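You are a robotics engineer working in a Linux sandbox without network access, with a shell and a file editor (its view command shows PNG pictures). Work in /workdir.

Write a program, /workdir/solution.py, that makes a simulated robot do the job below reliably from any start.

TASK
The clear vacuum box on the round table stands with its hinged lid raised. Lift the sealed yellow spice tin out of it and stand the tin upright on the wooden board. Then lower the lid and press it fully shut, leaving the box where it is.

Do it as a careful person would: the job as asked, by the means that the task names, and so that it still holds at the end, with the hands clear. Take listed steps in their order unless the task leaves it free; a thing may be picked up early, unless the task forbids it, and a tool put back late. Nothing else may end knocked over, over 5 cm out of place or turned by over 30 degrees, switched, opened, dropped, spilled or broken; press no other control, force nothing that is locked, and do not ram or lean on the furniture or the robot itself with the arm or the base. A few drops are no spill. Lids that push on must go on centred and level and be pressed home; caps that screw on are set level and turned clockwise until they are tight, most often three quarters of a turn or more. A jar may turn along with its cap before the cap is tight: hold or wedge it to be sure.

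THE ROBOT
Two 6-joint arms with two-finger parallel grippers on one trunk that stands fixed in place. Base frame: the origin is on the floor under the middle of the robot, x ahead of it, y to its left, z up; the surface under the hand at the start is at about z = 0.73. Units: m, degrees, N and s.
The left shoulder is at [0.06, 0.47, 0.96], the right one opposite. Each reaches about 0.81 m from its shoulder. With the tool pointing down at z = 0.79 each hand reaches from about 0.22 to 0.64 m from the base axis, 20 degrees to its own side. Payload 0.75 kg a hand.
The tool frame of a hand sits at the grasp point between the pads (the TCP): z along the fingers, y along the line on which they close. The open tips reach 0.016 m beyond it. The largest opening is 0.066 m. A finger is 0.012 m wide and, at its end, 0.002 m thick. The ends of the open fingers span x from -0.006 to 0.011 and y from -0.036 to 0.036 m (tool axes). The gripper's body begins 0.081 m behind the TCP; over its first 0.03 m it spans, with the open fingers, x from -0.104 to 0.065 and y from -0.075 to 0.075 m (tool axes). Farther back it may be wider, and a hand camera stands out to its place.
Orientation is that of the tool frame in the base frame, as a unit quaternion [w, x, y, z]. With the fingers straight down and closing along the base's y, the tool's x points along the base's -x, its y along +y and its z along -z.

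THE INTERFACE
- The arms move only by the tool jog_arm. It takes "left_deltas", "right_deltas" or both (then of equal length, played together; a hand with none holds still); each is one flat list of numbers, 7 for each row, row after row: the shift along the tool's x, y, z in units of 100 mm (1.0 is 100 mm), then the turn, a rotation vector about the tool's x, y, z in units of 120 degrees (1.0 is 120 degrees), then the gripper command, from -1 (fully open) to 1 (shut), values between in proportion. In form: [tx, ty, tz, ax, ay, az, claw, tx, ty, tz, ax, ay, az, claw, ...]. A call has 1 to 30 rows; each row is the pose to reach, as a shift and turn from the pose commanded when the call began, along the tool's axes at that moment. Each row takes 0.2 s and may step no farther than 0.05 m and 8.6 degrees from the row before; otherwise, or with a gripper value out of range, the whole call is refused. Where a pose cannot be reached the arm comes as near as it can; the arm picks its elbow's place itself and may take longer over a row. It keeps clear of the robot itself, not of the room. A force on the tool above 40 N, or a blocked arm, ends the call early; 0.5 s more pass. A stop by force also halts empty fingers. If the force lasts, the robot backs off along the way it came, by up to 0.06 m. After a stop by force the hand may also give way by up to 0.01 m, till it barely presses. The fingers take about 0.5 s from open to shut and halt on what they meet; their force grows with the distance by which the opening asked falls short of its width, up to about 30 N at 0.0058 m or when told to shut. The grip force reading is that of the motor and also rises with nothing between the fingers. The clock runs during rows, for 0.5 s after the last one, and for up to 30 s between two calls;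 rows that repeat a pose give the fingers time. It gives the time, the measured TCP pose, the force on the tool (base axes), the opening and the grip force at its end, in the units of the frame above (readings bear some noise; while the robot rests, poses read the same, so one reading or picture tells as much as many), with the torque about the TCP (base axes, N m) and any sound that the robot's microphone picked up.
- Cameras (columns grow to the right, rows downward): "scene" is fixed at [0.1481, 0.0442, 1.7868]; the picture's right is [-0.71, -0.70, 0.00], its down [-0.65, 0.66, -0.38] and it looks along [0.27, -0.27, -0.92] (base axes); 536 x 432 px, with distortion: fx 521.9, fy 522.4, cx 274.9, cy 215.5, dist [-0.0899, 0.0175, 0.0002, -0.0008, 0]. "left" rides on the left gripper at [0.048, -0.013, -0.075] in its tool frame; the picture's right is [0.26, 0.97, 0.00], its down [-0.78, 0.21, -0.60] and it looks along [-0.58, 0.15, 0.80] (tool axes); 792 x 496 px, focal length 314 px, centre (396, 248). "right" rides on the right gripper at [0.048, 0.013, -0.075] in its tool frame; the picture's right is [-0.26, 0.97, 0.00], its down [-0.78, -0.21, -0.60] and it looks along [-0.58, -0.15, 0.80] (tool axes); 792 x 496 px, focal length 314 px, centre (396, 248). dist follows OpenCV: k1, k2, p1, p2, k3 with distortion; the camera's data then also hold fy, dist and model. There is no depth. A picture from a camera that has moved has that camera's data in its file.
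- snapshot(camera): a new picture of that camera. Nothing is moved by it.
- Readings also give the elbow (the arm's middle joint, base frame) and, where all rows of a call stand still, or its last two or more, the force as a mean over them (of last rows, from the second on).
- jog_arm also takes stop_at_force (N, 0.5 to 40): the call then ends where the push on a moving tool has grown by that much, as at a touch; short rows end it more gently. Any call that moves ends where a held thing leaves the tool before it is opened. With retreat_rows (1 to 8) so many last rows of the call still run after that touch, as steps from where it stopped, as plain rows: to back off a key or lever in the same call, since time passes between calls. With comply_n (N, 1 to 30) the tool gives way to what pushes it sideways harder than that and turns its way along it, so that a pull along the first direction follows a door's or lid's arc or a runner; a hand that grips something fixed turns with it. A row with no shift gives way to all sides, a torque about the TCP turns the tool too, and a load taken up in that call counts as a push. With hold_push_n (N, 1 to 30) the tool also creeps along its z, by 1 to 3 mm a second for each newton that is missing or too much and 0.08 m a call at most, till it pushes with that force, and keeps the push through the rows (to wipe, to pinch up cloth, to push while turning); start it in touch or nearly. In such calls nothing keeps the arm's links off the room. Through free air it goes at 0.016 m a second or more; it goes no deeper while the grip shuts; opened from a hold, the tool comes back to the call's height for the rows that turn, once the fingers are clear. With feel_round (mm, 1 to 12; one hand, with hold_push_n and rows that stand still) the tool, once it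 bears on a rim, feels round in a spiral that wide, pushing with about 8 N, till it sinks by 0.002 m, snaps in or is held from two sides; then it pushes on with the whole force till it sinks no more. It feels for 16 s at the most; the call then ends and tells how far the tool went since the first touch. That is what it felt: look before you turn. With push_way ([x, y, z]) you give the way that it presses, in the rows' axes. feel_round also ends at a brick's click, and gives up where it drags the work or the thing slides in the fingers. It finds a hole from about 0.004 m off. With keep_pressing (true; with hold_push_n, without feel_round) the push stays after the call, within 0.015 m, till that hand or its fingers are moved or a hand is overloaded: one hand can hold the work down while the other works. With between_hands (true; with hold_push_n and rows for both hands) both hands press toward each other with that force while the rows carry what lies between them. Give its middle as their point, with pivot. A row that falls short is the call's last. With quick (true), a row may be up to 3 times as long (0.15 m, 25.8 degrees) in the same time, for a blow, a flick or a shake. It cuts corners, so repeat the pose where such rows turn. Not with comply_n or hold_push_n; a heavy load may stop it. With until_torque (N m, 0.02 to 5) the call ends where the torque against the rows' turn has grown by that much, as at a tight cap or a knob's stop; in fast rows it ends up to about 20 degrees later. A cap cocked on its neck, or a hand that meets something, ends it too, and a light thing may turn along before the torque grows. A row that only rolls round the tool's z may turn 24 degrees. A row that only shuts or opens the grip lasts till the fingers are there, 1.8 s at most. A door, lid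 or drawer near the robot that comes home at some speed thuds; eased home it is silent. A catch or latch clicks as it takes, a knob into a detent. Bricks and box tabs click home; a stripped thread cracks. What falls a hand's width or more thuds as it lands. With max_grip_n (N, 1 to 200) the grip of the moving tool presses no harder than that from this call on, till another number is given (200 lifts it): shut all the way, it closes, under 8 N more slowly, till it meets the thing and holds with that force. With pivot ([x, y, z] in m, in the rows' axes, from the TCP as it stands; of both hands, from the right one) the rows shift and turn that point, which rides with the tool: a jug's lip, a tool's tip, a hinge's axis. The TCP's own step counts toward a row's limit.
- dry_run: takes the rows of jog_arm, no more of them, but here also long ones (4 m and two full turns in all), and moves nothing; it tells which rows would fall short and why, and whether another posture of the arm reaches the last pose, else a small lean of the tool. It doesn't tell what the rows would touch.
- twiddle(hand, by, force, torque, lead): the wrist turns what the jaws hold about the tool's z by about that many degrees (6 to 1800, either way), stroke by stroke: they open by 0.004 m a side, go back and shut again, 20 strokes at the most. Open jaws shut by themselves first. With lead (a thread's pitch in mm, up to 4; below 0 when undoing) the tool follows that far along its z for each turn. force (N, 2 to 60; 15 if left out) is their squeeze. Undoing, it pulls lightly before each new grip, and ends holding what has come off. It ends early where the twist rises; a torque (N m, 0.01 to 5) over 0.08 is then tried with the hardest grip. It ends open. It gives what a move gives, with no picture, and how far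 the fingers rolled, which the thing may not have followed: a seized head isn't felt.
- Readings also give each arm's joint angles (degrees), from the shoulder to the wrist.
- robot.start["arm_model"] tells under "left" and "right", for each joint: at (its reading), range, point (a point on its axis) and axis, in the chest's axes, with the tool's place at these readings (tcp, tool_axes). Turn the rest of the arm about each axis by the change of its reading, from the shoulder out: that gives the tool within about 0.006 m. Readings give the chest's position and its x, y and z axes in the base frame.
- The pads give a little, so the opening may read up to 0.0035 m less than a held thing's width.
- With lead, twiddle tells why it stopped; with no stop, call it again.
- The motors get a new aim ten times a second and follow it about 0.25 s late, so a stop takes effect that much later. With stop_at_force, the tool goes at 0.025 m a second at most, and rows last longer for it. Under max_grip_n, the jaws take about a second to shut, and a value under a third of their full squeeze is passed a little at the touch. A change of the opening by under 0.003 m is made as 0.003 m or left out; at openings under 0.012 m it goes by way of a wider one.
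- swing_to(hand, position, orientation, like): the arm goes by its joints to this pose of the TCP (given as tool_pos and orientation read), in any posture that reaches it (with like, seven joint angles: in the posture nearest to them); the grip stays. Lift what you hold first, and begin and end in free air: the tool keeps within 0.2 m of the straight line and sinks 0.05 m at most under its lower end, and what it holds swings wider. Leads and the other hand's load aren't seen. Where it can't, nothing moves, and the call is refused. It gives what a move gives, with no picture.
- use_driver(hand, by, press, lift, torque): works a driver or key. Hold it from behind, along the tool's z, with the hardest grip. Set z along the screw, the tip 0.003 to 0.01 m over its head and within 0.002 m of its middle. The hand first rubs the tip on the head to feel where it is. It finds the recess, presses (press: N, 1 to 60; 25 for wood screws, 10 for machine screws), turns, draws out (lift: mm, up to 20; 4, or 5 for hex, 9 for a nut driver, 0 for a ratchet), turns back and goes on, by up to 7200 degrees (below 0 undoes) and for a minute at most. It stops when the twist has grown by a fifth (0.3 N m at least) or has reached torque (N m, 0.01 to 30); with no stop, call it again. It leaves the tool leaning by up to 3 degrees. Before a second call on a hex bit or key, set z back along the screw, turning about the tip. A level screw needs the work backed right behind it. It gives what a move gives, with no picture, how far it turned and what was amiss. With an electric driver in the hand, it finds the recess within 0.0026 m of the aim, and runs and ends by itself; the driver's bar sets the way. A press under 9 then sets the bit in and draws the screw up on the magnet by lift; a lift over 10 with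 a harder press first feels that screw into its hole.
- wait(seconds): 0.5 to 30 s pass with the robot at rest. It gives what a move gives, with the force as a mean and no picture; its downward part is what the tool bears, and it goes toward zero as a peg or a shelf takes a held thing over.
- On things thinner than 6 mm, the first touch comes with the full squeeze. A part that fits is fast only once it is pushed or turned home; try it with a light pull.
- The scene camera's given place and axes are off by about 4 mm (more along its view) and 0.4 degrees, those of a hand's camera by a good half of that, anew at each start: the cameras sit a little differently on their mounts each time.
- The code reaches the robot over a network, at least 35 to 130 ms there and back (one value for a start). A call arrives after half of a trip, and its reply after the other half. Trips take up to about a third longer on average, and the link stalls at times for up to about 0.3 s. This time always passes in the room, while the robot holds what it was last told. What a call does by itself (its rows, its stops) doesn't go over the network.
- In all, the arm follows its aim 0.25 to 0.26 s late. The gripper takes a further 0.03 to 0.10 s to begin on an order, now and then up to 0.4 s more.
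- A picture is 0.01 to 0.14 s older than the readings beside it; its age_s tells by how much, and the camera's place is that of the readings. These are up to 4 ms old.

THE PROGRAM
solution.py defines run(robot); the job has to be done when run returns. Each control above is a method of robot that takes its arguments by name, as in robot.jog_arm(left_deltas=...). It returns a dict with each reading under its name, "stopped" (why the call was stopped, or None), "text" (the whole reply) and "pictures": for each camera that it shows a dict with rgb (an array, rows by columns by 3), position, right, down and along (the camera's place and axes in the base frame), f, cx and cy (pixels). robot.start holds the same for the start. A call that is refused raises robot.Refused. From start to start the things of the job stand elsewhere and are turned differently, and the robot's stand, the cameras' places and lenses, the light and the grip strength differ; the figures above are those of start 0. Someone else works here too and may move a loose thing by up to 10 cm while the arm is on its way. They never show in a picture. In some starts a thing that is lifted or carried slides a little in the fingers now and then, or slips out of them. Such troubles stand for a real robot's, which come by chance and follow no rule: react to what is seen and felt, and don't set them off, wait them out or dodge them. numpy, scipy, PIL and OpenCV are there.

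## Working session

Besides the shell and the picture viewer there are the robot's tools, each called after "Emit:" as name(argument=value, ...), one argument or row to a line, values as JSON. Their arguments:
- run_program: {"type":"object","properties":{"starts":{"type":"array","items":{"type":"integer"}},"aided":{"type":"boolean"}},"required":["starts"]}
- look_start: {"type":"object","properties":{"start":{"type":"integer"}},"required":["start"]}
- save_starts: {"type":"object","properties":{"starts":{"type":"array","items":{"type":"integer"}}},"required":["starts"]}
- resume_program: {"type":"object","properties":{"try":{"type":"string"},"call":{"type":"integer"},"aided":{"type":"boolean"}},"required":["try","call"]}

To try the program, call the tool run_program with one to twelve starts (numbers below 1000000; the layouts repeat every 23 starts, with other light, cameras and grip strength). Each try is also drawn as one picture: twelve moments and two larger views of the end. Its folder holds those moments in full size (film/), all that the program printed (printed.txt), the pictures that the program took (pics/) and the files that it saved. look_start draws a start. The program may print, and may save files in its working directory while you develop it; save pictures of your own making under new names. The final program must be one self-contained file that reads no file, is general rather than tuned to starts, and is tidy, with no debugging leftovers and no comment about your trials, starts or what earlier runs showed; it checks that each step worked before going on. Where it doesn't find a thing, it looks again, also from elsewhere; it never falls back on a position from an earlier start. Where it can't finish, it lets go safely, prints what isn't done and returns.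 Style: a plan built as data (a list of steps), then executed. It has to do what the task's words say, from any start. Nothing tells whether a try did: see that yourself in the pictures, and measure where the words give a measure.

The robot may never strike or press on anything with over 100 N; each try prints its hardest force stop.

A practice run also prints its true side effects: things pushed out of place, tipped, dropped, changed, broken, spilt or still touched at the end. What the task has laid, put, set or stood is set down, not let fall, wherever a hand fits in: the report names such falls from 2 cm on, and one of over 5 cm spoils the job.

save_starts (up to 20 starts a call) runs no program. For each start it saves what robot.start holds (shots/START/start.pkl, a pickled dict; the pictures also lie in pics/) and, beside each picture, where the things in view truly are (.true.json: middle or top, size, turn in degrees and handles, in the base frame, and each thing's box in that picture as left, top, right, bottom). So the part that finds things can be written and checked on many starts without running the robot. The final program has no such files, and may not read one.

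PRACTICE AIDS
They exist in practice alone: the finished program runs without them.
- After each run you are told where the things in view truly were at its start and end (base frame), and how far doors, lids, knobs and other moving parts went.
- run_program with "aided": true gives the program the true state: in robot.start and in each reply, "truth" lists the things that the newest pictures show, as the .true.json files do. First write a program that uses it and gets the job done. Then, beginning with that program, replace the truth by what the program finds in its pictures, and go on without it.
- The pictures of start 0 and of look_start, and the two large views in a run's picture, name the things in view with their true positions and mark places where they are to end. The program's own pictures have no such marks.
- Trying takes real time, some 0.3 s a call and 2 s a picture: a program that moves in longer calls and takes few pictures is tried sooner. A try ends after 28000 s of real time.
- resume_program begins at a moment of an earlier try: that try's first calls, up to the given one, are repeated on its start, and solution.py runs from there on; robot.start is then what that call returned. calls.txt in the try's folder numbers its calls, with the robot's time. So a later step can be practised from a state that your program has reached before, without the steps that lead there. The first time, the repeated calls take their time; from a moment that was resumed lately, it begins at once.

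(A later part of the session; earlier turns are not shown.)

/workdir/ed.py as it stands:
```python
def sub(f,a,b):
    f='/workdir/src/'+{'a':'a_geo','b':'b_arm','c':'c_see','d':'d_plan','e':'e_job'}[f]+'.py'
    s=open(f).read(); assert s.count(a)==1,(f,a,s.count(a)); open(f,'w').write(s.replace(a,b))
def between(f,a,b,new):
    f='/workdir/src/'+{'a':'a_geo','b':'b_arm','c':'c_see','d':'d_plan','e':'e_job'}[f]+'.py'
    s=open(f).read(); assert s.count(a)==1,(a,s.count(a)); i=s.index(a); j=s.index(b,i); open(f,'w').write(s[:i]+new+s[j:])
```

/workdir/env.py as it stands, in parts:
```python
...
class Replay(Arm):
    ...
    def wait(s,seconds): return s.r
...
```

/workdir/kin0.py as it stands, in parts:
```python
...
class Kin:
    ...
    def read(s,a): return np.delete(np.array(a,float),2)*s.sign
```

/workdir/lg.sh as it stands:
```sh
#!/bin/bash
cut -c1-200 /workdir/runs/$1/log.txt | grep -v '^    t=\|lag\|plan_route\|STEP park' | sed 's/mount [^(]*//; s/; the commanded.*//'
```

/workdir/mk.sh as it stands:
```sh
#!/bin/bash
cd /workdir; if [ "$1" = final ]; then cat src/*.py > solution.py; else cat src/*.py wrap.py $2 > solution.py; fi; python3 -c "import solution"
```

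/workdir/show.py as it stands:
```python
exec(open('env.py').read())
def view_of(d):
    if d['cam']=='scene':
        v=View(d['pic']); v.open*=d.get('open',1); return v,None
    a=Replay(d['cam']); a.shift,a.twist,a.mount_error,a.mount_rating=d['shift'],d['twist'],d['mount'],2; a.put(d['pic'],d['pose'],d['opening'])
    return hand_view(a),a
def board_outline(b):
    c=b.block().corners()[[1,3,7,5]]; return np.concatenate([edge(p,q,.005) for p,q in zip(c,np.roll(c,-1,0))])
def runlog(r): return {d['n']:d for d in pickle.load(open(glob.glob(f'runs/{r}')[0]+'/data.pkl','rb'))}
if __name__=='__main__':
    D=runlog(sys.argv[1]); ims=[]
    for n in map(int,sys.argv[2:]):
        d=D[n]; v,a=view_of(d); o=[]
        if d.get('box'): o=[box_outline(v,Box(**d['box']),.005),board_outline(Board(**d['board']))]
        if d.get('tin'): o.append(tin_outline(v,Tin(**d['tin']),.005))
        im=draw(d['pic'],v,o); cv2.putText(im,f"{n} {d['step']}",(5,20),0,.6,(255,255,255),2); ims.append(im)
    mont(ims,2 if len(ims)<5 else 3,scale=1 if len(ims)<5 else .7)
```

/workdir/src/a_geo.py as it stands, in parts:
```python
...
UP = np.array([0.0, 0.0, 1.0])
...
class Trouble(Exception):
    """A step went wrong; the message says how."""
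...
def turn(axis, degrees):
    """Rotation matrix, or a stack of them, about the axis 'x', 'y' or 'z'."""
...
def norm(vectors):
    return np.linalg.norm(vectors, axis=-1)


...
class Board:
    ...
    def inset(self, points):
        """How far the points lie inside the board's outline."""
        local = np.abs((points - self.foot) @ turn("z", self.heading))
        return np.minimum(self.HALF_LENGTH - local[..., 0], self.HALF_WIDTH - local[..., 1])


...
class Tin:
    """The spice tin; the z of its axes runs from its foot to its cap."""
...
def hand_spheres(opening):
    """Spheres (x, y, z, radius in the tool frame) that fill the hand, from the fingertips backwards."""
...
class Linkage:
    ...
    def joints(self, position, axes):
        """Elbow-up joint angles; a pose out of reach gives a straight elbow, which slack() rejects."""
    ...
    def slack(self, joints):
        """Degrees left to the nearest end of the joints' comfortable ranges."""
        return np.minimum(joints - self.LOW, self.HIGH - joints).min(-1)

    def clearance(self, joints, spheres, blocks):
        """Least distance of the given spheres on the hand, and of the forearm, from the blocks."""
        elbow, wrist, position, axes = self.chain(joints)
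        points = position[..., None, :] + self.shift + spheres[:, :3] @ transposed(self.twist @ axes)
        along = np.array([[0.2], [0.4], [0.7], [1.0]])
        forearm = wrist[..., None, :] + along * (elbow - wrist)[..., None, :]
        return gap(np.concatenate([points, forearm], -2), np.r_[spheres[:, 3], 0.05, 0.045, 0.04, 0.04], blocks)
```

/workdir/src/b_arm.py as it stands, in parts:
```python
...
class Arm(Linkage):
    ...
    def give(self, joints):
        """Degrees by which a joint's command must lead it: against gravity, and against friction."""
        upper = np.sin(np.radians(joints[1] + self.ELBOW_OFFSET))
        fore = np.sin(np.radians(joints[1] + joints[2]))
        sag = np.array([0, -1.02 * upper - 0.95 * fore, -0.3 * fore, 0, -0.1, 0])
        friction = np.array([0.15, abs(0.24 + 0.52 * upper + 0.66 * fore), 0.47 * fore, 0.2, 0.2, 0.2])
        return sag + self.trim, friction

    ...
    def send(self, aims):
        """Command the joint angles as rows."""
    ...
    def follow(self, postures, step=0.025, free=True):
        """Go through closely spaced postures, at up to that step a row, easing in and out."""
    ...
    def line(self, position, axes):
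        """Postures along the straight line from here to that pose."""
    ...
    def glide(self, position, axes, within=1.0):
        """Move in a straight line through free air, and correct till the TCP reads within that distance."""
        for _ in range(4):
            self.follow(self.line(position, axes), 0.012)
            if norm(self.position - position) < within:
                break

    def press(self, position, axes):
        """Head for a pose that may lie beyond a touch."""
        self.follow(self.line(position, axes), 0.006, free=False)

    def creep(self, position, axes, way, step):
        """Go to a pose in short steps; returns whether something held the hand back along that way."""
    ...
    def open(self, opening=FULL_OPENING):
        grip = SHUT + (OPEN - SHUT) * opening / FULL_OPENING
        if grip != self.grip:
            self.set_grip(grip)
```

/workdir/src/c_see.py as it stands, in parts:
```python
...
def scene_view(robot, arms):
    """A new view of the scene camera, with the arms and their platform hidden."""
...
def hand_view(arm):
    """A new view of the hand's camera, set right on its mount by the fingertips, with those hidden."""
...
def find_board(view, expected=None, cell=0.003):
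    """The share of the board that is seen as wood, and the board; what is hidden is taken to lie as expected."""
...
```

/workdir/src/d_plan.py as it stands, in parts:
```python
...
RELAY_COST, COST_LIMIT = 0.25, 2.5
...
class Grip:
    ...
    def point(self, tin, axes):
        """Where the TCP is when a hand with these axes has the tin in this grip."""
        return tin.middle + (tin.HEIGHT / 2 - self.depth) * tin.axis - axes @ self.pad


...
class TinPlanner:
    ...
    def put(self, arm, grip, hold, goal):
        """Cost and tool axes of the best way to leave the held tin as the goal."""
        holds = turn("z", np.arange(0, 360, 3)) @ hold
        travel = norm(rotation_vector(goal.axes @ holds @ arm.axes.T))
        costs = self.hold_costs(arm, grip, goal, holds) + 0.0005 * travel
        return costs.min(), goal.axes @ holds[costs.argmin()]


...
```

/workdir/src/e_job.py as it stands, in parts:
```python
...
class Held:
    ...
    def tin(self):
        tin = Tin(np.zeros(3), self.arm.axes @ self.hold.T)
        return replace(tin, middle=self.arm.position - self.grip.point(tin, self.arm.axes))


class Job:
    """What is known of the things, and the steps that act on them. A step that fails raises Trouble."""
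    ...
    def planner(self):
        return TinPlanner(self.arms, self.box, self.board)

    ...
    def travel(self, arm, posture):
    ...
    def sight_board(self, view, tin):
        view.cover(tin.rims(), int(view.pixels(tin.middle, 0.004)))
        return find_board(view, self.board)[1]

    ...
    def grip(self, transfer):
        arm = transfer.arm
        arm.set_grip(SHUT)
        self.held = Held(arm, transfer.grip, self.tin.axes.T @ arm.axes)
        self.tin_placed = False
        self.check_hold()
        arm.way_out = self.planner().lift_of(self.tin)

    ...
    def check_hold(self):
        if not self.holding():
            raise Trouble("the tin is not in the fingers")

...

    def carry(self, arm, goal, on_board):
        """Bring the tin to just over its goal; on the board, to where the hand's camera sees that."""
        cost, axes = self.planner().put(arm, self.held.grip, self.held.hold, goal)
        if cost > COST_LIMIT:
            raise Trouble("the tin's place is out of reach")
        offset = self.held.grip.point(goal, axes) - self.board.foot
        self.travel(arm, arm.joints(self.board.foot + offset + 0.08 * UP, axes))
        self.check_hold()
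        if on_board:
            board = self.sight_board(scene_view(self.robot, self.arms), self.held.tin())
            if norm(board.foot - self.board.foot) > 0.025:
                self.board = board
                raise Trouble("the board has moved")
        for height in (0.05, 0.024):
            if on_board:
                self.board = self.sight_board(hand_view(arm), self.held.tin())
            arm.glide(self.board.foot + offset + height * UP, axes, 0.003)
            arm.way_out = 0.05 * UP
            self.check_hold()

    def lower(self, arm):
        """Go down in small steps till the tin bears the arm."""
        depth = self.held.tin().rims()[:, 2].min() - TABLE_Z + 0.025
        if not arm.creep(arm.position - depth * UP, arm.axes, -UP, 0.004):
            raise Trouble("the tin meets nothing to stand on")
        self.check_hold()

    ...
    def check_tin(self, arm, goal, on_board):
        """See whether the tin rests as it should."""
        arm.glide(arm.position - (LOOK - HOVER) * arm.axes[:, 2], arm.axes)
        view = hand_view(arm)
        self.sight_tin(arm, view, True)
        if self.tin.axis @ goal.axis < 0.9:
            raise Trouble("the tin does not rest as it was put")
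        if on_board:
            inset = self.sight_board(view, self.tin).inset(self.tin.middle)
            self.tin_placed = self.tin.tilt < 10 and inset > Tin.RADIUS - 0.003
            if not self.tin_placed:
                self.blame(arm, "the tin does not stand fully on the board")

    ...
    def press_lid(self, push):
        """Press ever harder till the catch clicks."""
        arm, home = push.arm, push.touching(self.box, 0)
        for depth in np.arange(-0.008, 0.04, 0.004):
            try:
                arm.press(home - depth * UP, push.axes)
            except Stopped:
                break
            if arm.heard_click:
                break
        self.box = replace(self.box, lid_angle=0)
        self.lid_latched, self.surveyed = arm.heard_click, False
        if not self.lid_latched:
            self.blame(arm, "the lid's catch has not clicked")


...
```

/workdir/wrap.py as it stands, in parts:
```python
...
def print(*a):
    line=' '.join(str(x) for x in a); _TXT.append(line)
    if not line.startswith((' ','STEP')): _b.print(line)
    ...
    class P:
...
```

View /workdir/v/h.png

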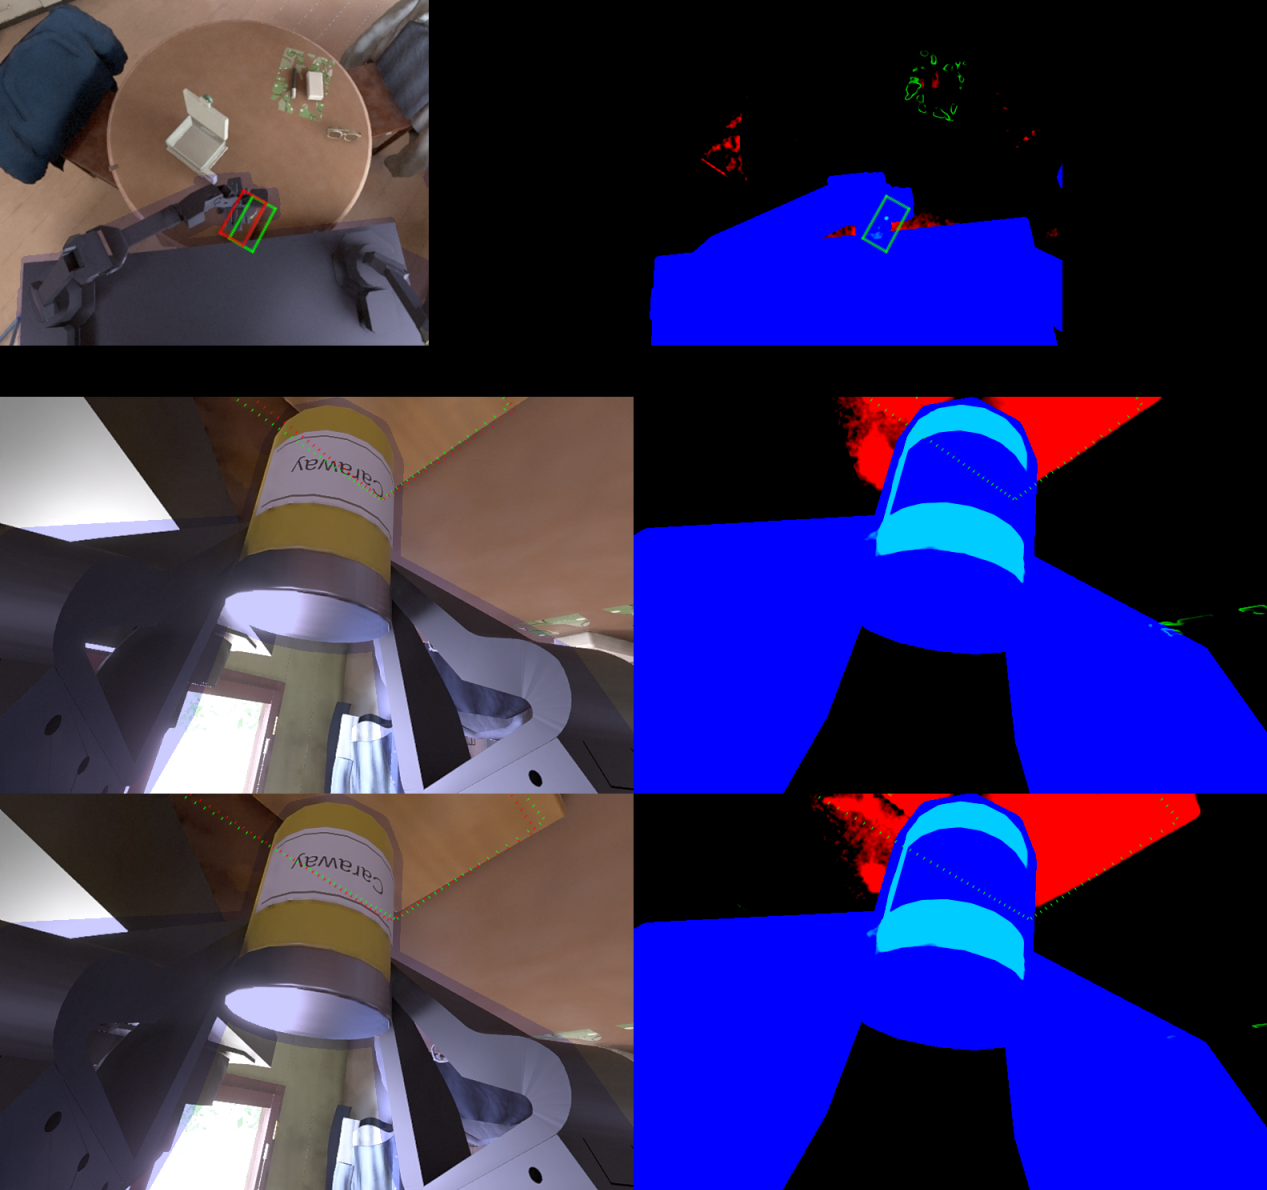

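```bash
cd /workdir && cat > t36.py <<'EOF'
exec(open('show.py').read().split("if __name__")[0])
for r in sorted(glob.glob('runs/01[2-9]*/data.pkl')):
    r=r.split('/')[1]; D=runlog(r); th={}
    first=None; out=[]
    for n,d in D.items():
        for t in d['truth'] or []: th[t['name']]=t
        if 'cheese board' not in th: continue
        b=th['cheese board']; R=turn('z',b['yaw'])
        if d['step'].startswith(('carry','check')) and any(t['name']=='spice tin' for t in d['truth']):
            e=((np.array(th['spice tin']['centre'])-b['centre'])@R*1000)[:2].round()
            if norm(e)<70: out.append((d['step'][:2],d['cam'][0],e.tolist()))
    print(r,out[:1],out[-1:],len(out))
EOF
python3 t36.py
```

```text
012_start11 [] [] 0
012_start14 [] [] 0
012_start15 [('ch', 'r', [1.0, 2.0])] [('ch', 'r', [1.0, 2.0])] 1
012_start16 [('ch', 'l', [-5.0, -3.0])] [('ch', 'l', [-5.0, -3.0])] 1
012_start18 [('ch', 'r', [-5.0, 1.0])] [('ch', 'r', [-5.0, 1.0])] 1
012_start19 [('ch', 'r', [-3.0, 2.0])] [('ch', 'r', [-3.0, 2.0])] 1
012_start2 [('ch', 'r', [4.0, 3.0])] [('ch', 'r', [4.0, 3.0])] 1
012_start20 [('ch', 'l', [2.0, 1.0])] [('ch', 'l', [2.0, 1.0])] 1
012_start4 [('ch', 'r', [7.0, 8.0])] [('ch', 'r', [7.0, 8.0])] 1
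012_start5 [] [] 0
012_start7 [] [] 0
012_start9 [('ch', 'l', [-2.0, 5.0])] [('ch', 'l', [-2.0, 5.0])] 1
013_start10 [('ca', 's', [-2.0, -8.0])] [('ch', 'r', [-4.0, 1.0])] 8
013_start11 [('ca', 's', [-0.0, 1.0])] [('ch', 'l', [7.0, -6.0])] 4
013_start14 [('ca', 's', [-14.0, 5.0])] [('ch', 'r', [-6.0, 4.0])] 4
013_start5 [('ca', 's', [5.0, -7.0])] [('ch', 'r', [4.0, -1.0])] 4
013_start7 [('ca', 's', [4.0, -5.0])] [('ch', 'r', [-7.0, -9.0])] 4
013_start8 [('ca', 's', [-9.0, -8.0])] [('ca', 's', [-11.0, -4.0])] 7
014_start10 [('ca', 's', [-1.0, -4.0])] [('ch', 'l', [4.0, -4.0])] 4
014_start12 [('ca', 's', [9.0, 3.0])] [('ch', 'r', [0.0, -4.0])] 4
014_start14 [('ca', 's', [-14.0, 7.0])] [('ch', 'r', [-3.0, 5.0])] 4
014_start17 [('ca', 's', [6.0, -6.0])] [('ch', 'r', [3.0, -6.0])] 4
014_start3 [('ca', 's', [-5.0, -1.0])] [('ch', 'l', [-8.0, 16.0])] 7
014_start8 [('ca', 's', [4.0, -1.0])] [('ch', 'l', [-5.0, 1.0])] 4
```

```bash
cd /workdir && python3 - <<'EOF'
from ed import *
sub('b','''        self.follow(self.line(position, axes), 0.006, free=False)

''','''        posture = self.line(position, axes)[-1]
        sag, friction = self.give(posture)
        self.send([posture + sag + np.tanh((posture - self.now) / 0.06) * friction] * 2)

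''')
between('e','    def carry(self, arm, goal, on_board):','    def lower(self','''    def board_moved(self, view):
        """Whether the view plainly shows the board elsewhere; if so, take note of where."""
        share, board = self.sight_board(view, self.held.tin())
        moved = share > 0.2 and norm(board.foot - self.board.foot) > 0.025
        if moved:
            self.board = board
        return moved

    def carry(self, arm, goal, on_board):
        """Bring the tin to just over its goal, and follow the board if that is moved meanwhile."""
        cost, axes = self.planner().put(arm, self.held.grip, self.held.hold, goal)
        if cost > COST_LIMIT:
            raise Trouble("the tin's place is out of reach")
        offset = self.held.grip.point(goal, axes) - self.board.foot
        self.travel(arm, arm.joints(self.board.foot + offset + 0.08 * UP, axes))
        self.check_hold()
        if on_board and self.board_moved(scene_view(self.robot, self.arms)):
            raise Trouble("the board has moved")
        for height in (0.05, 0.024):
            if on_board:
                self.board_moved(hand_view(arm))
            arm.glide(self.board.foot + offset + height * UP, axes, 0.003)
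            arm.way_out = 0.05 * UP
            self.check_hold()

''')
sub('e','''        return find_board(view, self.board)[1]''','''        return find_board(view, self.board)''')
sub('e','''            inset = self.sight_board(view, self.tin).inset(self.tin.middle)''','''            inset = self.sight_board(view, self.tin)[1].inset(self.tin.middle)''')
sub('e','np.arange(-0.008, 0.04, 0.004)','np.arange(-0.008, 0.056, 0.004)')
EOF
cat > x_drop.py <<'EOF'

# ======== development only: topple the tin once
_lift=Job.lift
def lift(self,arm):
    _lift(self,arm)
    if _S.get('dropped'): return
    _S['dropped']=True
    rng=np.random.default_rng(int(abs(self.box.foot[0])*1e6))
    h=self.held; P=self.planner()
    if WHERE=='tub': spot=self.box.foot+self.box.axes@[-0.012,rng.uniform(-.025,.025),0]; z=.73+.076+.045
    else: spot=self.box.foot+rng.uniform(.55,.7)*(self.board.foot-self.box.foot)+[.04,-.02,0]; z=.73+.06
    opts=[]
    for hd in range(0,360,15):
        for sp in range(0,360,10):
            g=Tin(np.r_[spot[:2],z],turn('z',hd)@turn('y',TILT)@turn('z',sp)); ax=g.axes@h.hold; q=arm.joints(h.grip.point(g,ax),ax)
            if arm.slack(q)>8 and ax[2,2]<-.3 and arm.clearance(q,hand_spheres(.066),P.blocks)>.012: opts.append(q)
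    q=opts[rng.integers(len(opts))]
    self.travel(arm,q); arm.open(); self.robot.wait(seconds=1.5)
    raise Trouble('DEV drop')
Job.lift=lift
EOF
(echo "WHERE='tub'; TILT=55"; cat x_drop.py) > x1.py; ./mk.sh dev x1.py
```

```text
(no output)
```

Emit:
run_program(
  starts=[13,1,0,20,21,19],
  aided=true,
)

```text
start 13: the program ran to its end; ended at 276 s after 131 calls; force stops 0; side effects: none; picture: runs/015_start13/film.png
truly, at the start (base frame, m): spice tin middle [0.506, 0.131, 0.771], turned -135.0 degrees; cheese board middle [0.295, -0.05, 0.736], turned 116.0 degrees; vacuum box lid middle [0.554, 0.084, 0.899], turned to 90.0 degrees (shut 0.0, open 90.0); vacuum box pump middle [0.615, 0.078, 0.887], slid to -0.0 (shut 0.0, open 0.028); vacuum box middle [0.488, 0.113, 0.767], turned -135.0 degrees
truly, at the end (base frame, m): spice tin middle [0.288, -0.062, 0.777], turned -27.0 degrees; cheese board middle [0.295, -0.05, 0.736], turned 116.0 degrees; vacuum box lid middle [0.505, 0.132, 0.814], turned to -0.0 degrees (shut 0.0, open 90.0)
truly, parts that move: vacuum box lid turns from 0 (shut) to 90 (open) degrees: 90 at the start, -0 to 90 on the way, -0 at the end; vacuum box pump slides from 0 (shut) to 28 (open) mm: -0 at the start, -0 to -0 on the way, -0 at the end; vacuum box air key slides from 0 (shut) to 3 (open) mm: -0 at the start, -0 to -0 on the way, -0 at the end
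Planning anew after: lift the tin: stopped in row 11 (left hand): the held thing left the tool; the commanded pose is now the measured one
Planning anew after: lift the tin: DEV drop
The tin stands on the board and the lid is shut.

start 1: the program ran to its end; ended at 547 s after 245 calls; force stops 0; side effects: none; picture: runs/015_start1/film.png
truly, at the start (base frame, m): spice tin middle [0.443, 0.052, 0.771], turned -135.0 degrees; cheese board middle [0.342, -0.235, 0.736], turned -66.0 degrees; vacuum box lid middle [0.491, 0.005, 0.899], turned to 90.0 degrees (shut 0.0, open 90.0); vacuum box air key middle [0.463, -0.038, 0.927], slid to -0.0 (shut 0.0, open 0.003); vacuum box pump middle [0.552, 0.0, 0.887], slid to -0.0 (shut 0.0, open 0.028); vacuum box middle [0.425, 0.035, 0.767], turned -135.0 degrees
truly, at the end (base frame, m): spice tin middle [0.338, -0.22, 0.777], turned 22.0 degrees; cheese board middle [0.342, -0.235, 0.736], turned -66.0 degrees; vacuum box lid middle [0.449, 0.044, 0.814], turned to -0.0 degrees (shut 0.0, open 90.0)
truly, parts that move: vacuum box lid turns from 0 (shut) to 90 (open) degrees: 90 at the start, -0 to 90 on the way, -0 at the end; vacuum box air key slides from 0 (shut) to 3 (open) mm: -0 at the start, -0 to -0 on the way, -0 at the end; vacuum box pump slides from 0 (shut) to 28 (open) mm: -0 at the start, -0 to -0 on the way, -0 at the end
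Planning anew after: lift the tin: DEV drop
Planning anew after: look at the tin: the tin is not as it was planned for
The tin stands on the board and the lid is shut.

start 0: the program ran to its end; ended at 72 s after 32 calls; force stops 0; side effects: tin was dropped, not set down; spice tin was let fall 8 cm into its place; picture: runs/015_start0/film.png
truly, at the start (base frame, m): spice tin middle [0.573, -0.078, 0.771], turned -135.0 degrees; cheese board middle [0.366, -0.378, 0.736], turned -172.0 degrees; vacuum box lid middle [0.621, -0.125, 0.899], turned to 90.0 degrees (shut 0.0, open 90.0)
truly, at the end (base frame, m): spice tin middle [0.584, -0.11, 0.771], turned -23.0 degrees; cheese board middle [0.366, -0.378, 0.736], turned -172.0 degrees; vacuum box lid middle [0.627, -0.132, 0.897], turned to 83.0 degrees (shut 0.0, open 90.0)
truly, parts that move: vacuum box lid turns from 0 (shut) to 90 (open) degrees: 90 at the start, 83 to 90 on the way, 83 at the end; vacuum box pump slides from 0 (shut) to 28 (open) mm: -0 at the start, -0 to -0 on the way, -0 at the end
Planning anew after: lift the tin: DEV drop
Planning anew after: no arm can get a safe grip on the tin
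Planning anew after: no arm can get a safe grip on the tin
Planning anew after: no arm can get a safe grip on the tin
Planning anew after: no arm can get a safe grip on the tin
Planning anew after: no arm can get a safe grip on the tin
Planning anew after: no arm can get a safe grip on the tin
Planning anew after: no arm can get a safe grip on the tin
Planning anew after: no arm can get a safe grip on the tin
Planning anew after: no arm can get a safe grip on the tin
Planning anew after: no arm can get a safe grip on the tin
Planning anew after: no arm can get a safe grip on the tin
Planning anew after: no arm can get a safe grip on the tin
Planning anew after: no arm can get a safe grip on the tin
Planning anew after: no arm can get a safe grip on the tin
Planning anew after: no arm can get a safe grip on the tin
Planning anew after: no arm can get a safe grip on the tin
Planning anew after: no arm can get a safe grip on the tin
Planning anew after: no arm can get a safe grip on the tin
Planning anew after: no arm can get a safe grip on the tin
Planning anew after: no arm can get a safe grip on the tin
Planning anew after: no arm can get a safe grip on the tin
Not done: the tin does not stand on the board.
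Not done: the lid is not shut.

start 20: the program ran to its end; ended at 373 s after 178 calls; force stops 0; side effects: none; picture: runs/015_start20/film.png
truly, at the start (base frame, m): spice tin middle [0.406, 0.3, 0.771], turned -90.0 degrees; cheese board middle [0.388, -0.061, 0.736], turned 175.0 degrees; vacuum box lid middle [0.473, 0.301, 0.899], turned to 90.0 degrees (shut 0.0, open 90.0); vacuum box pump middle [0.521, 0.34, 0.887], slid to -0.0 (shut 0.0, open 0.028); vacuum box middle [0.406, 0.275, 0.767], turned -90.0 degrees
truly, at the end (base frame, m): spice tin middle [0.382, -0.041, 0.777], turned 77.0 degrees; cheese board middle [0.388, -0.061, 0.736], turned 175.0 degrees; vacuum box lid middle [0.404, 0.301, 0.814], turned to -0.0 degrees (shut 0.0, open 90.0); vacuum box pump middle [0.416, 0.34, 0.862], slid to -0.0 (shut 0.0, open 0.028)
truly, parts that move: vacuum box lid turns from 0 (shut) to 90 (open) degrees: 90 at the start, -0 to 90 on the way, -0 at the end; vacuum box pump slides from 0 (shut) to 28 (open) mm: -0 at the start, -0 to -0 on the way, -0 at the end; vacuum box air key slides from 0 (shut) to 3 (open) mm: -0 at the start, -0 to -0 on the way, -0 at the end
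Planning anew after: lift the tin: DEV drop
Planning anew after: look at the tin: the tin is not as it was planned for
Planning anew after: check the tin: the tin does not stand fully on the board
The tin stands on the board and the lid is shut.

start 21: the program ran to its end; ended at 498 s after 222 calls; force stops 0; side effects: none; picture: runs/015_start21/film.png
truly, at the start (base frame, m): spice tin middle [0.49, -0.066, 0.771], turned -135.0 degrees; cheese board middle [0.37, -0.293, 0.736], turned -82.0 degrees; vacuum box lid middle [0.538, -0.113, 0.899], turned to 90.0 degrees (shut 0.0, open 90.0); vacuum box pump middle [0.599, -0.119, 0.887], slid to -0.0 (shut 0.0, open 0.028); vacuum box middle [0.472, -0.083, 0.767], turned -135.0 degrees
truly, at the end (base frame, m): spice tin middle [0.353, -0.308, 0.777], turned -94.0 degrees; cheese board middle [0.37, -0.299, 0.736], turned -83.0 degrees; vacuum box lid middle [0.499, -0.102, 0.814], turned to -0.0 degrees (shut 0.0, open 90.0)
truly, parts that move: vacuum box lid turns from 0 (shut) to 90 (open) degrees: 90 at the start, -0 to 90 on the way, -0 at the end; vacuum box pump slides from 0 (shut) to 28 (open) mm: -0 at the start, -0 to -0 on the way, -0 at the end; vacuum box air key slides from 0 (shut) to 3 (open) mm: -0 at the start, -0 to -0 on the way, -0 at the end
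Planning anew after: lift the tin: DEV drop
Planning anew after: look at the tin: the tin is not as it was planned for
Planning anew after: lift the tin: stopped in row 6 (right hand): the held thing left the tool; the commanded pose is now the measured one
Planning anew after: look at the tin: the tin is not as it was planned for
Planning anew after: carry the tin: no clear way for the right arm
Planning anew after: look at the tin: the tin is not as it was planned for
Planning anew after: check the tin: the tin does not stand fully on the board
The tin stands on the board and the lid is shut.

start 19: the program ran to its end; ended at 226 s after 79 calls; force stops 0; side effects: tin tipped; tin was dropped, not set down; spice tin was let fall 9 cm into its place; picture: runs/015_start19/film.png
truly, at the start (base frame, m): spice tin middle [0.523, 0.043, 0.771], turned -135.0 degrees; cheese board middle [0.312, -0.217, 0.736], turned 125.0 degrees; vacuum box lid middle [0.571, -0.005, 0.899], turned to 90.0 degrees (shut 0.0, open 90.0); vacuum box middle [0.506, 0.025, 0.767], turned -135.0 degrees; vacuum box pump middle [0.633, -0.01, 0.887], slid to -0.0 (shut 0.0, open 0.028)
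truly, at the end (base frame, m): spice tin middle [0.519, 0.068, 0.762], turned -50.0 degrees; cheese board middle [0.312, -0.217, 0.736], turned 125.0 degrees; vacuum box lid middle [0.571, -0.005, 0.899], turned to 90.0 degrees (shut 0.0, open 90.0)
truly, parts that move: vacuum box lid turns from 0 (shut) to 90 (open) degrees: 90 at the start, 90 to 90 on the way, 90 at the end; vacuum box pump slides from 0 (shut) to 28 (open) mm: -0 at the start, -0 to -0 on the way, -0 at the end
Planning anew after: line up with the tin: the tin is not as it was planned for
Planning anew after: lift the tin: DEV drop
Planning anew after: look at the tin: the tin is not as it was planned for
Planning anew after: no arm can get a safe grip on the tin
Planning anew after: no arm can get a safe grip on the tin
Planning anew after: no arm can get a safe grip on the tin
Planning anew after: no arm can get a safe grip on the tin
Planning anew after: no arm can get a safe grip on the tin
Planning anew after: no arm can get a safe grip on the tin
Planning anew after: no arm can get a safe grip on the tin
Planning anew after: no arm can get a safe grip on the tin
Planning anew after: no arm can get a safe grip on the tin
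Planning anew after: no arm can get a safe grip on the tin
Planning anew after: no arm can get a safe grip on the tin
Planning anew after: no arm can get a safe grip on the tin
Planning anew after: no arm can get a safe grip on the tin
Planning anew after: no arm can get a safe grip on the tin
Planning anew after: no arm can get a safe grip on the tin
Planning anew after: no arm can get a safe grip on the tin
Planning anew after: no arm can get a safe grip on the tin
Planning anew after: no arm can get a safe grip on the tin
Not done: the tin does not stand on the board.
Not done: the lid is not shut.
```

```bash
cd /workdir && for s in 0 19; do echo == $s; ./lg.sh 015_start$s | sed -n '/DEV drop/,$p' | grep -v 'miss at' | head -24; done; echo == 1;  ./lg.sh 015_start1 | sed -n '/DEV drop/,/look at the lid/p' | cut -c1-190 | grep -v 'STEP \(lift\|let\|set\)'
```

```text
== 0
Planning anew after: lift the tin: DEV drop
STEP survey the table
   scene 6 ([0.584, -0.11, 0.771], 0)
   find_box: 0.60 [581.2, -97.6] -39.7 (1.7s)
   find_board: 0.77 [364.0, -376.0] 9.0 (0.7s)
   search_tin: 0.86 [588.0, -111.3, 763.3] [0.0, 0.0, 1.0] (2.3s)
   planning for tin in box frame [0.0, 0.0, 41.0] axis [0. 0. 1.], 3 spots
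Planning anew after: no arm can get a safe grip on the tin
   planning for tin in box frame [0.0, 0.0, 41.0] axis [0. 0. 1.], 3 spots
Planning anew after: no arm can get a safe grip on the tin
   planning for tin in box frame [0.0, 0.0, 41.0] axis [0. 0. 1.], 3 spots
Planning anew after: no arm can get a safe grip on the tin
   planning for tin in box frame [0.0, 0.0, 41.0] axis [0. 0. 1.], 3 spots
Planning anew after: no arm can get a safe grip on the tin
   planning for tin in box frame [0.0, 0.0, 41.0] axis [0. 0. 1.], 3 spots
Planning anew after: no arm can get a safe grip on the tin
   planning for tin in box frame [0.0, 0.0, 41.0] axis [0. 0. 1.], 3 spots
Planning anew after: no arm can get a safe grip on the tin
   planning for tin in box frame [0.0, 0.0, 41.0] axis [0. 0. 1.], 3 spots
Planning anew after: no arm can get a safe grip on the tin
   planning for tin in box frame [0.0, 0.0, 41.0] axis [0. 0. 1.], 3 spots
Planning anew after: no arm can get a safe grip on the tin
   planning for tin in box frame [0.0, 0.0, 41.0] axis [0. 0. 1.], 3 spots
Planning anew after: no arm can get a safe grip on the tin
== 19
Planning anew after: lift the tin: DEV drop
STEP survey the table
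   scene 14 ([0.519, 0.068, 0.762], 90)
   find_box: 0.77 [517.6, 50.9] -44.6 (1.7s)
   find_board: 0.94 [307.0, -205.0] -54.0 (0.6s)
   search_tin: 1.21 [518.8, 79.1, 752.2] [0.74, 0.67, 0.0] (2.1s)
   planning for tin in box frame [0.0, 0.0, 41.0] axis [0. 0. 1.], 3 spots
   transfers [('left', 0.022, (0.003, 0.004), 0.36, 'hd -0 tilt 36 lean 0 xz -0.59', [286.4, -176.7, 777.0], 0)] (15.6s)
STEP look at the tin
   view 15 ([0.519, 0.068, 0.762], 90)
   register: 90 0.70 shift [-7.0, 4.9, 2.4] turn [0.1, 0.0, -0.0] (0.9s)
   tin 0.83 [510.7, 77.8, 765.0] [0.75, 0.66, 0.02]
Planning anew after: look at the tin: the tin is not as it was planned for
   planning for tin in box frame [-23.8, 14.4, 35.0] axis [0.07 1.   0.02], 3 spots
Planning anew after: no arm can get a safe grip on the tin
   planning for tin in box frame [-23.8, 14.4, 35.0] axis [0.07 1.   0.02], 3 spots
Planning anew after: no arm can get a safe grip on the tin
   planning for tin in box frame [-23.8, 14.4, 35.0] axis [0.07 1.   0.02], 3 spots
Planning anew after: no arm can get a safe grip on the tin
   planning for tin in box frame [-23.8, 14.4, 35.0] axis [0.07 1.   0.02], 3 spots
Planning anew after: no arm can get a safe grip on the tin
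   planning for tin in box frame [-23.8, 14.4, 35.0] axis [0.07 1.   0.02], 3 spots
Planning anew after: no arm can get a safe grip on the tin
   planning for tin in box frame [-23.8, 14.4, 35.0] axis [0.07 1.   0.02], 3 spots
== 1
Planning anew after: lift the tin: DEV drop
STEP survey the table
   scene 7 ([0.491, 0.032, 0.771], 0)
   find_box: 0.56 [445.8, 41.0] -43.5 (5.7s)
   find_board: 0.96 [340.0, -235.0] -66.0 (2.1s)
   search_tin: 0.33 [410.8, 28.3, 750.3] [-0.69, -0.7, -0.16] (5.4s)
   scene 8 ([0.491, 0.032, 0.771], 0)
   search_tin: 0.32 [412.7, 25.0, 759.7] [-0.67, -0.73, -0.17] (5.5s)
   view 9 ([0.491, 0.032, 0.771], 0)
   search_tin: 0.91 [481.8, 17.1, 763.7] [0.0, 0.0, 1.0] (3.8s)
   planning for tin in box frame [0.0, 0.0, 41.0] axis [0. 0. 1.], 3 spots
   transfers [('right', 0.012, (0.003, 0.004), 0.5, 'hd 64 tilt 37 lean 8 xz -0.58', [340.0, -235.0, 777.0], 0)] (32.3s)
STEP look at the tin
   view 10 ([0.491, 0.032, 0.771], 0)
   register: 90 0.56 shift [-7.2, -0.3, 5.9] turn [0.2, 0.8, 1.3] (0.9s)
   tin 1.32 [489.3, 28.3, 771.7] [0.0, 0.0, 1.0]
Planning anew after: look at the tin: the tin is not as it was planned for
   planning for tin in box frame [40.3, 20.8, 41.7] axis [0. 0. 1.], 3 spots
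   transfers [('left', 0.014, (0.004, 0.014), 0.14, 'hd 9 tilt 32 lean 0 xz 0.53', [445.8, 41.0, 771.0], 0)] (16.5s)
STEP look at the tin
   view 11 ([0.491, 0.032, 0.771], 0)
   register: 90 0.47 shift [10.5, -2.2, 2.2] turn [-1.1, 3.2, -1.2] (1.4s)
   tin 1.00 [490.7, 28.9, 769.9] [0.0, 0.0, 1.0]
STEP line up with the tin
   view 12 ([0.491, 0.032, 0.771], 0)
   tin 0.95 [498.3, 34.3, 767.9] [0.0, 0.0, 1.0]
      miss at 0.065: [1.4, -7.9, 3.1]
   view 13 ([0.491, 0.032, 0.771], 0)
   tin 0.95 [499.0, 34.3, 768.4] [0.0, 0.0, 1.0]
      miss at 0.065: [0.7, -0.7, -0.2]
   view 14 ([0.491, 0.032, 0.771], 0)
   tin 0.91 [501.4, 34.7, 767.7] [0.0, 0.0, 1.0]
      miss at 0.035: [0.3, -1.8, 2.1]
   view 15 ([0.491, 0.032, 0.771], 0)
   tin 0.91 [501.7, 34.8, 767.8] [0.0, 0.0, 1.0]
      miss at 0.035: [0.5, 0.4, 0.8]
STEP close in on the tin
   view 16 ([0.491, 0.032, 0.771], 0)
   tin 0.82 [504.2, 36.6, 769.7] [0.0, 0.0, 1.0]
      miss at 0: [1.4, -2.4, -0.1]
      miss at 0: [1.4, -2.4, -0.1]
STEP grip the tin
STEP draw the tin away from the tub's walls
STEP check the tin
   view 17 ([0.434, 0.033, 0.771], 0)
   tin 0.98 [431.9, 32.6, 769.1] [0.0, 0.0, 1.0]
   planning for tin in box frame [-4.3, -15.6, 39.1] axis [0. 0. 1.], 3 spots
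   transfers [('left', 0.014, (0.004, 0.014), 0.07, 'hd 14 tilt 16 lean 0 xz 0.28', [445.8, 41.0, 771.0], 0)] (32.7s)
STEP look at the tin
   view 18 ([0.434, 0.033, 0.771], 0)
   register: 90 0.77 shift [5.4, 1.0, 8.1] turn [1.0, 0.7, 1.3] (0.6s)
   tin 0.73 [434.0, 30.4, 768.7] [0.0, 0.0, 1.0]
STEP line up with the tin
   view 19 ([0.434, 0.033, 0.771], 0)
   tin 0.82 [444.3, 35.0, 773.1] [0.0, 0.0, 1.0]
      miss at 0.065: [7.0, -7.8, -3.6]
   view 20 ([0.434, 0.033, 0.771], 0)
   tin 0.78 [443.7, 34.3, 776.3] [0.0, 0.0, 1.0]
      miss at 0.065: [1.8, 2.4, -3.1]
   view 21 ([0.434, 0.033, 0.771], 0)
   tin 0.76 [442.5, 33.9, 776.0] [0.0, 0.0, 1.0]
      miss at 0.065: [-1.6, 0.9, 2.9]
   view 22 ([0.434, 0.033, 0.771], 0)
   tin 0.83 [446.4, 35.2, 776.3] [0.0, 0.0, 1.0]
      miss at 0.035: [3.8, -2.9, 1.3]
   view 23 ([0.434, 0.033, 0.771], 0)
   tin 0.82 [446.3, 35.2, 777.3] [0.0, 0.0, 1.0]
      miss at 0.035: [1.3, -0.6, -1.5]
STEP close in on the tin
   view 24 ([0.434, 0.033, 0.771], 0)
   tin 0.76 [449.9, 36.8, 779.3] [0.0, 0.0, 1.0]
      miss at 0: [2.5, -2.8, -1.1]
   view 25 ([0.434, 0.033, 0.771], 0)
   tin 0.80 [449.6, 36.4, 779.5] [0.0, 0.0, 1.0]
      miss at 0: [-1.8, 1.0, 2.5]
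      miss at 0: [-1.8, 1.0, 2.5]
STEP grip the tin
STEP draw the tin away from the tub's walls
STEP check the tin
   view 26 ([0.431, 0.037, 0.771], 0)
   tin 0.75 [430.3, 33.1, 770.6] [0.0, 0.0, 1.0]
   planning for tin in box frame [-5.8, -16.3, 40.6] axis [0. 0. 1.], 3 spots
   transfers [('left', 0.014, (0.004, 0.014), 0.07, 'hd 14 tilt 16 lean 0 xz 0.28', [445.8, 41.0, 771.0], 0)] (29.4s)
STEP look at the tin
   view 27 ([0.431, 0.037, 0.771], 0)
   register: 90 0.79 shift [-5.8, -2.2, -0.9] turn [0.6, -1.7, -0.5] (0.6s)
   tin 0.74 [430.5, 33.5, 768.8] [0.0, 0.0, 1.0]
STEP line up with the tin
   view 28 ([0.431, 0.037, 0.771], 0)
   tin 0.76 [436.6, 35.8, 775.7] [0.0, 0.0, 1.0]
      miss at 0.065: [3.8, -6.0, -5.0]
   view 29 ([0.431, 0.037, 0.771], 0)
   tin 0.78 [435.9, 35.0, 776.3] [0.0, 0.0, 1.0]
      miss at 0.065: [-1.3, 0.8, 1.0]
   view 30 ([0.431, 0.037, 0.771], 0)
   tin 0.76 [438.3, 36.3, 776.8] [0.0, 0.0, 1.0]
      miss at 0.035: [0.9, -2.5, 1.0]
   view 31 ([0.431, 0.037, 0.771], 0)
   tin 0.71 [438.3, 36.0, 777.1] [0.0, 0.0, 1.0]
      miss at 0.035: [-1.2, 2.1, 1.3]
STEP close in on the tin
   view 32 ([0.431, 0.037, 0.771], 0)
   tin 0.82 [441.3, 37.7, 778.4] [0.0, 0.0, 1.0]
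      miss at 0: [2.2, -3.0, -0.2]
   view 33 ([0.431, 0.037, 0.771], 0)
   tin 0.80 [441.1, 37.6, 778.8] [0.0, 0.0, 1.0]
      miss at 0: [-0.7, 0.7, 1.2]
      miss at 0: [-0.7, 0.7, 1.2]
STEP grip the tin
STEP draw the tin away from the tub's walls
STEP check the tin
   view 34 ([0.435, 0.04, 0.771], 0)
   tin 0.78 [433.7, 34.7, 771.5] [0.0, 0.0, 1.0]
   planning for tin in box frame [-4.4, -12.9, 41.5] axis [0. 0. 1.], 3 spots
   transfers [('right', 0.003, (0.003, 0.004), 0.61, 'hd 64 tilt 32 lean 0 xz -0.53', [340.0, -235.0, 777.0], 0)] (25.3s)
STEP look at the tin
   view 35 ([0.435, 0.04, 0.771], 0)
   register: 90 0.58 shift [3.5, -5.2, -0.7] turn [1.5, 0.3, 0.0] (1.0s)
   tin 1.21 [434.4, 33.6, 771.9] [0.0, 0.0, 1.0]
STEP line up with the tin
   view 36 ([0.435, 0.04, 0.771], 0)
   tin 1.24 [436.6, 29.8, 772.4] [0.0, 0.0, 1.0]
      miss at 0.065: [0.1, -4.8, 1.1]
   view 37 ([0.435, 0.04, 0.771], 0)
   tin 1.24 [436.0, 29.8, 772.7] [0.0, 0.0, 1.0]
      miss at 0.065: [2.3, 0.9, 0.7]
   view 38 ([0.435, 0.04, 0.771], 0)
   tin 1.26 [436.7, 28.1, 773.3] [0.0, 0.0, 1.0]
      miss at 0.035: [-1.1, -2.2, -0.6]
   view 39 ([0.435, 0.04, 0.771], 0)
   tin 1.22 [436.3, 28.1, 773.4] [0.0, 0.0, 1.0]
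      miss at 0.035: [0.2, 1.9, -0.1]
STEP close in on the tin
   view 40 ([0.435, 0.04, 0.771], 0)
   tin 1.20 [437.3, 27.1, 773.5] [0.0, 0.0, 1.0]
      miss at 0: [0.2, -1.9, 0.2]
      miss at 0: [0.2, -1.9, 0.2]
STEP grip the tin
STEP carry the tin
   scene 41 ([0.338, -0.221, 0.855], 0)
   find_board: 0.43 [343.0, -238.0] -66.0 (0.7s)
   view 42 ([0.338, -0.222, 0.854], 0)
   find_board: 0.14 [343.0, -241.0] -66.0 (0.7s)
   view 43 ([0.336, -0.222, 0.823], 0)
   find_board: 0.25 [349.0, -241.0] -66.0 (0.7s)
STEP check the tin
   view 44 ([0.338, -0.22, 0.777], 0)
   tin 1.19 [338.2, -226.6, 780.5] [0.0, 0.0, 1.0]
   find_board: 0.46 [343.0, -238.0] -66.0 (0.7s)
   plan_lid_push: right (-0.136, -0.065, 0) hd 84 tilt 25 lean 0 xz -0.42 (0.4s)
   plan_lid_push: left (-0.157, 0, -0.002) hd -6 tilt 10 lean 0 xz -0.17 (0.7s)
STEP look at the lid
```

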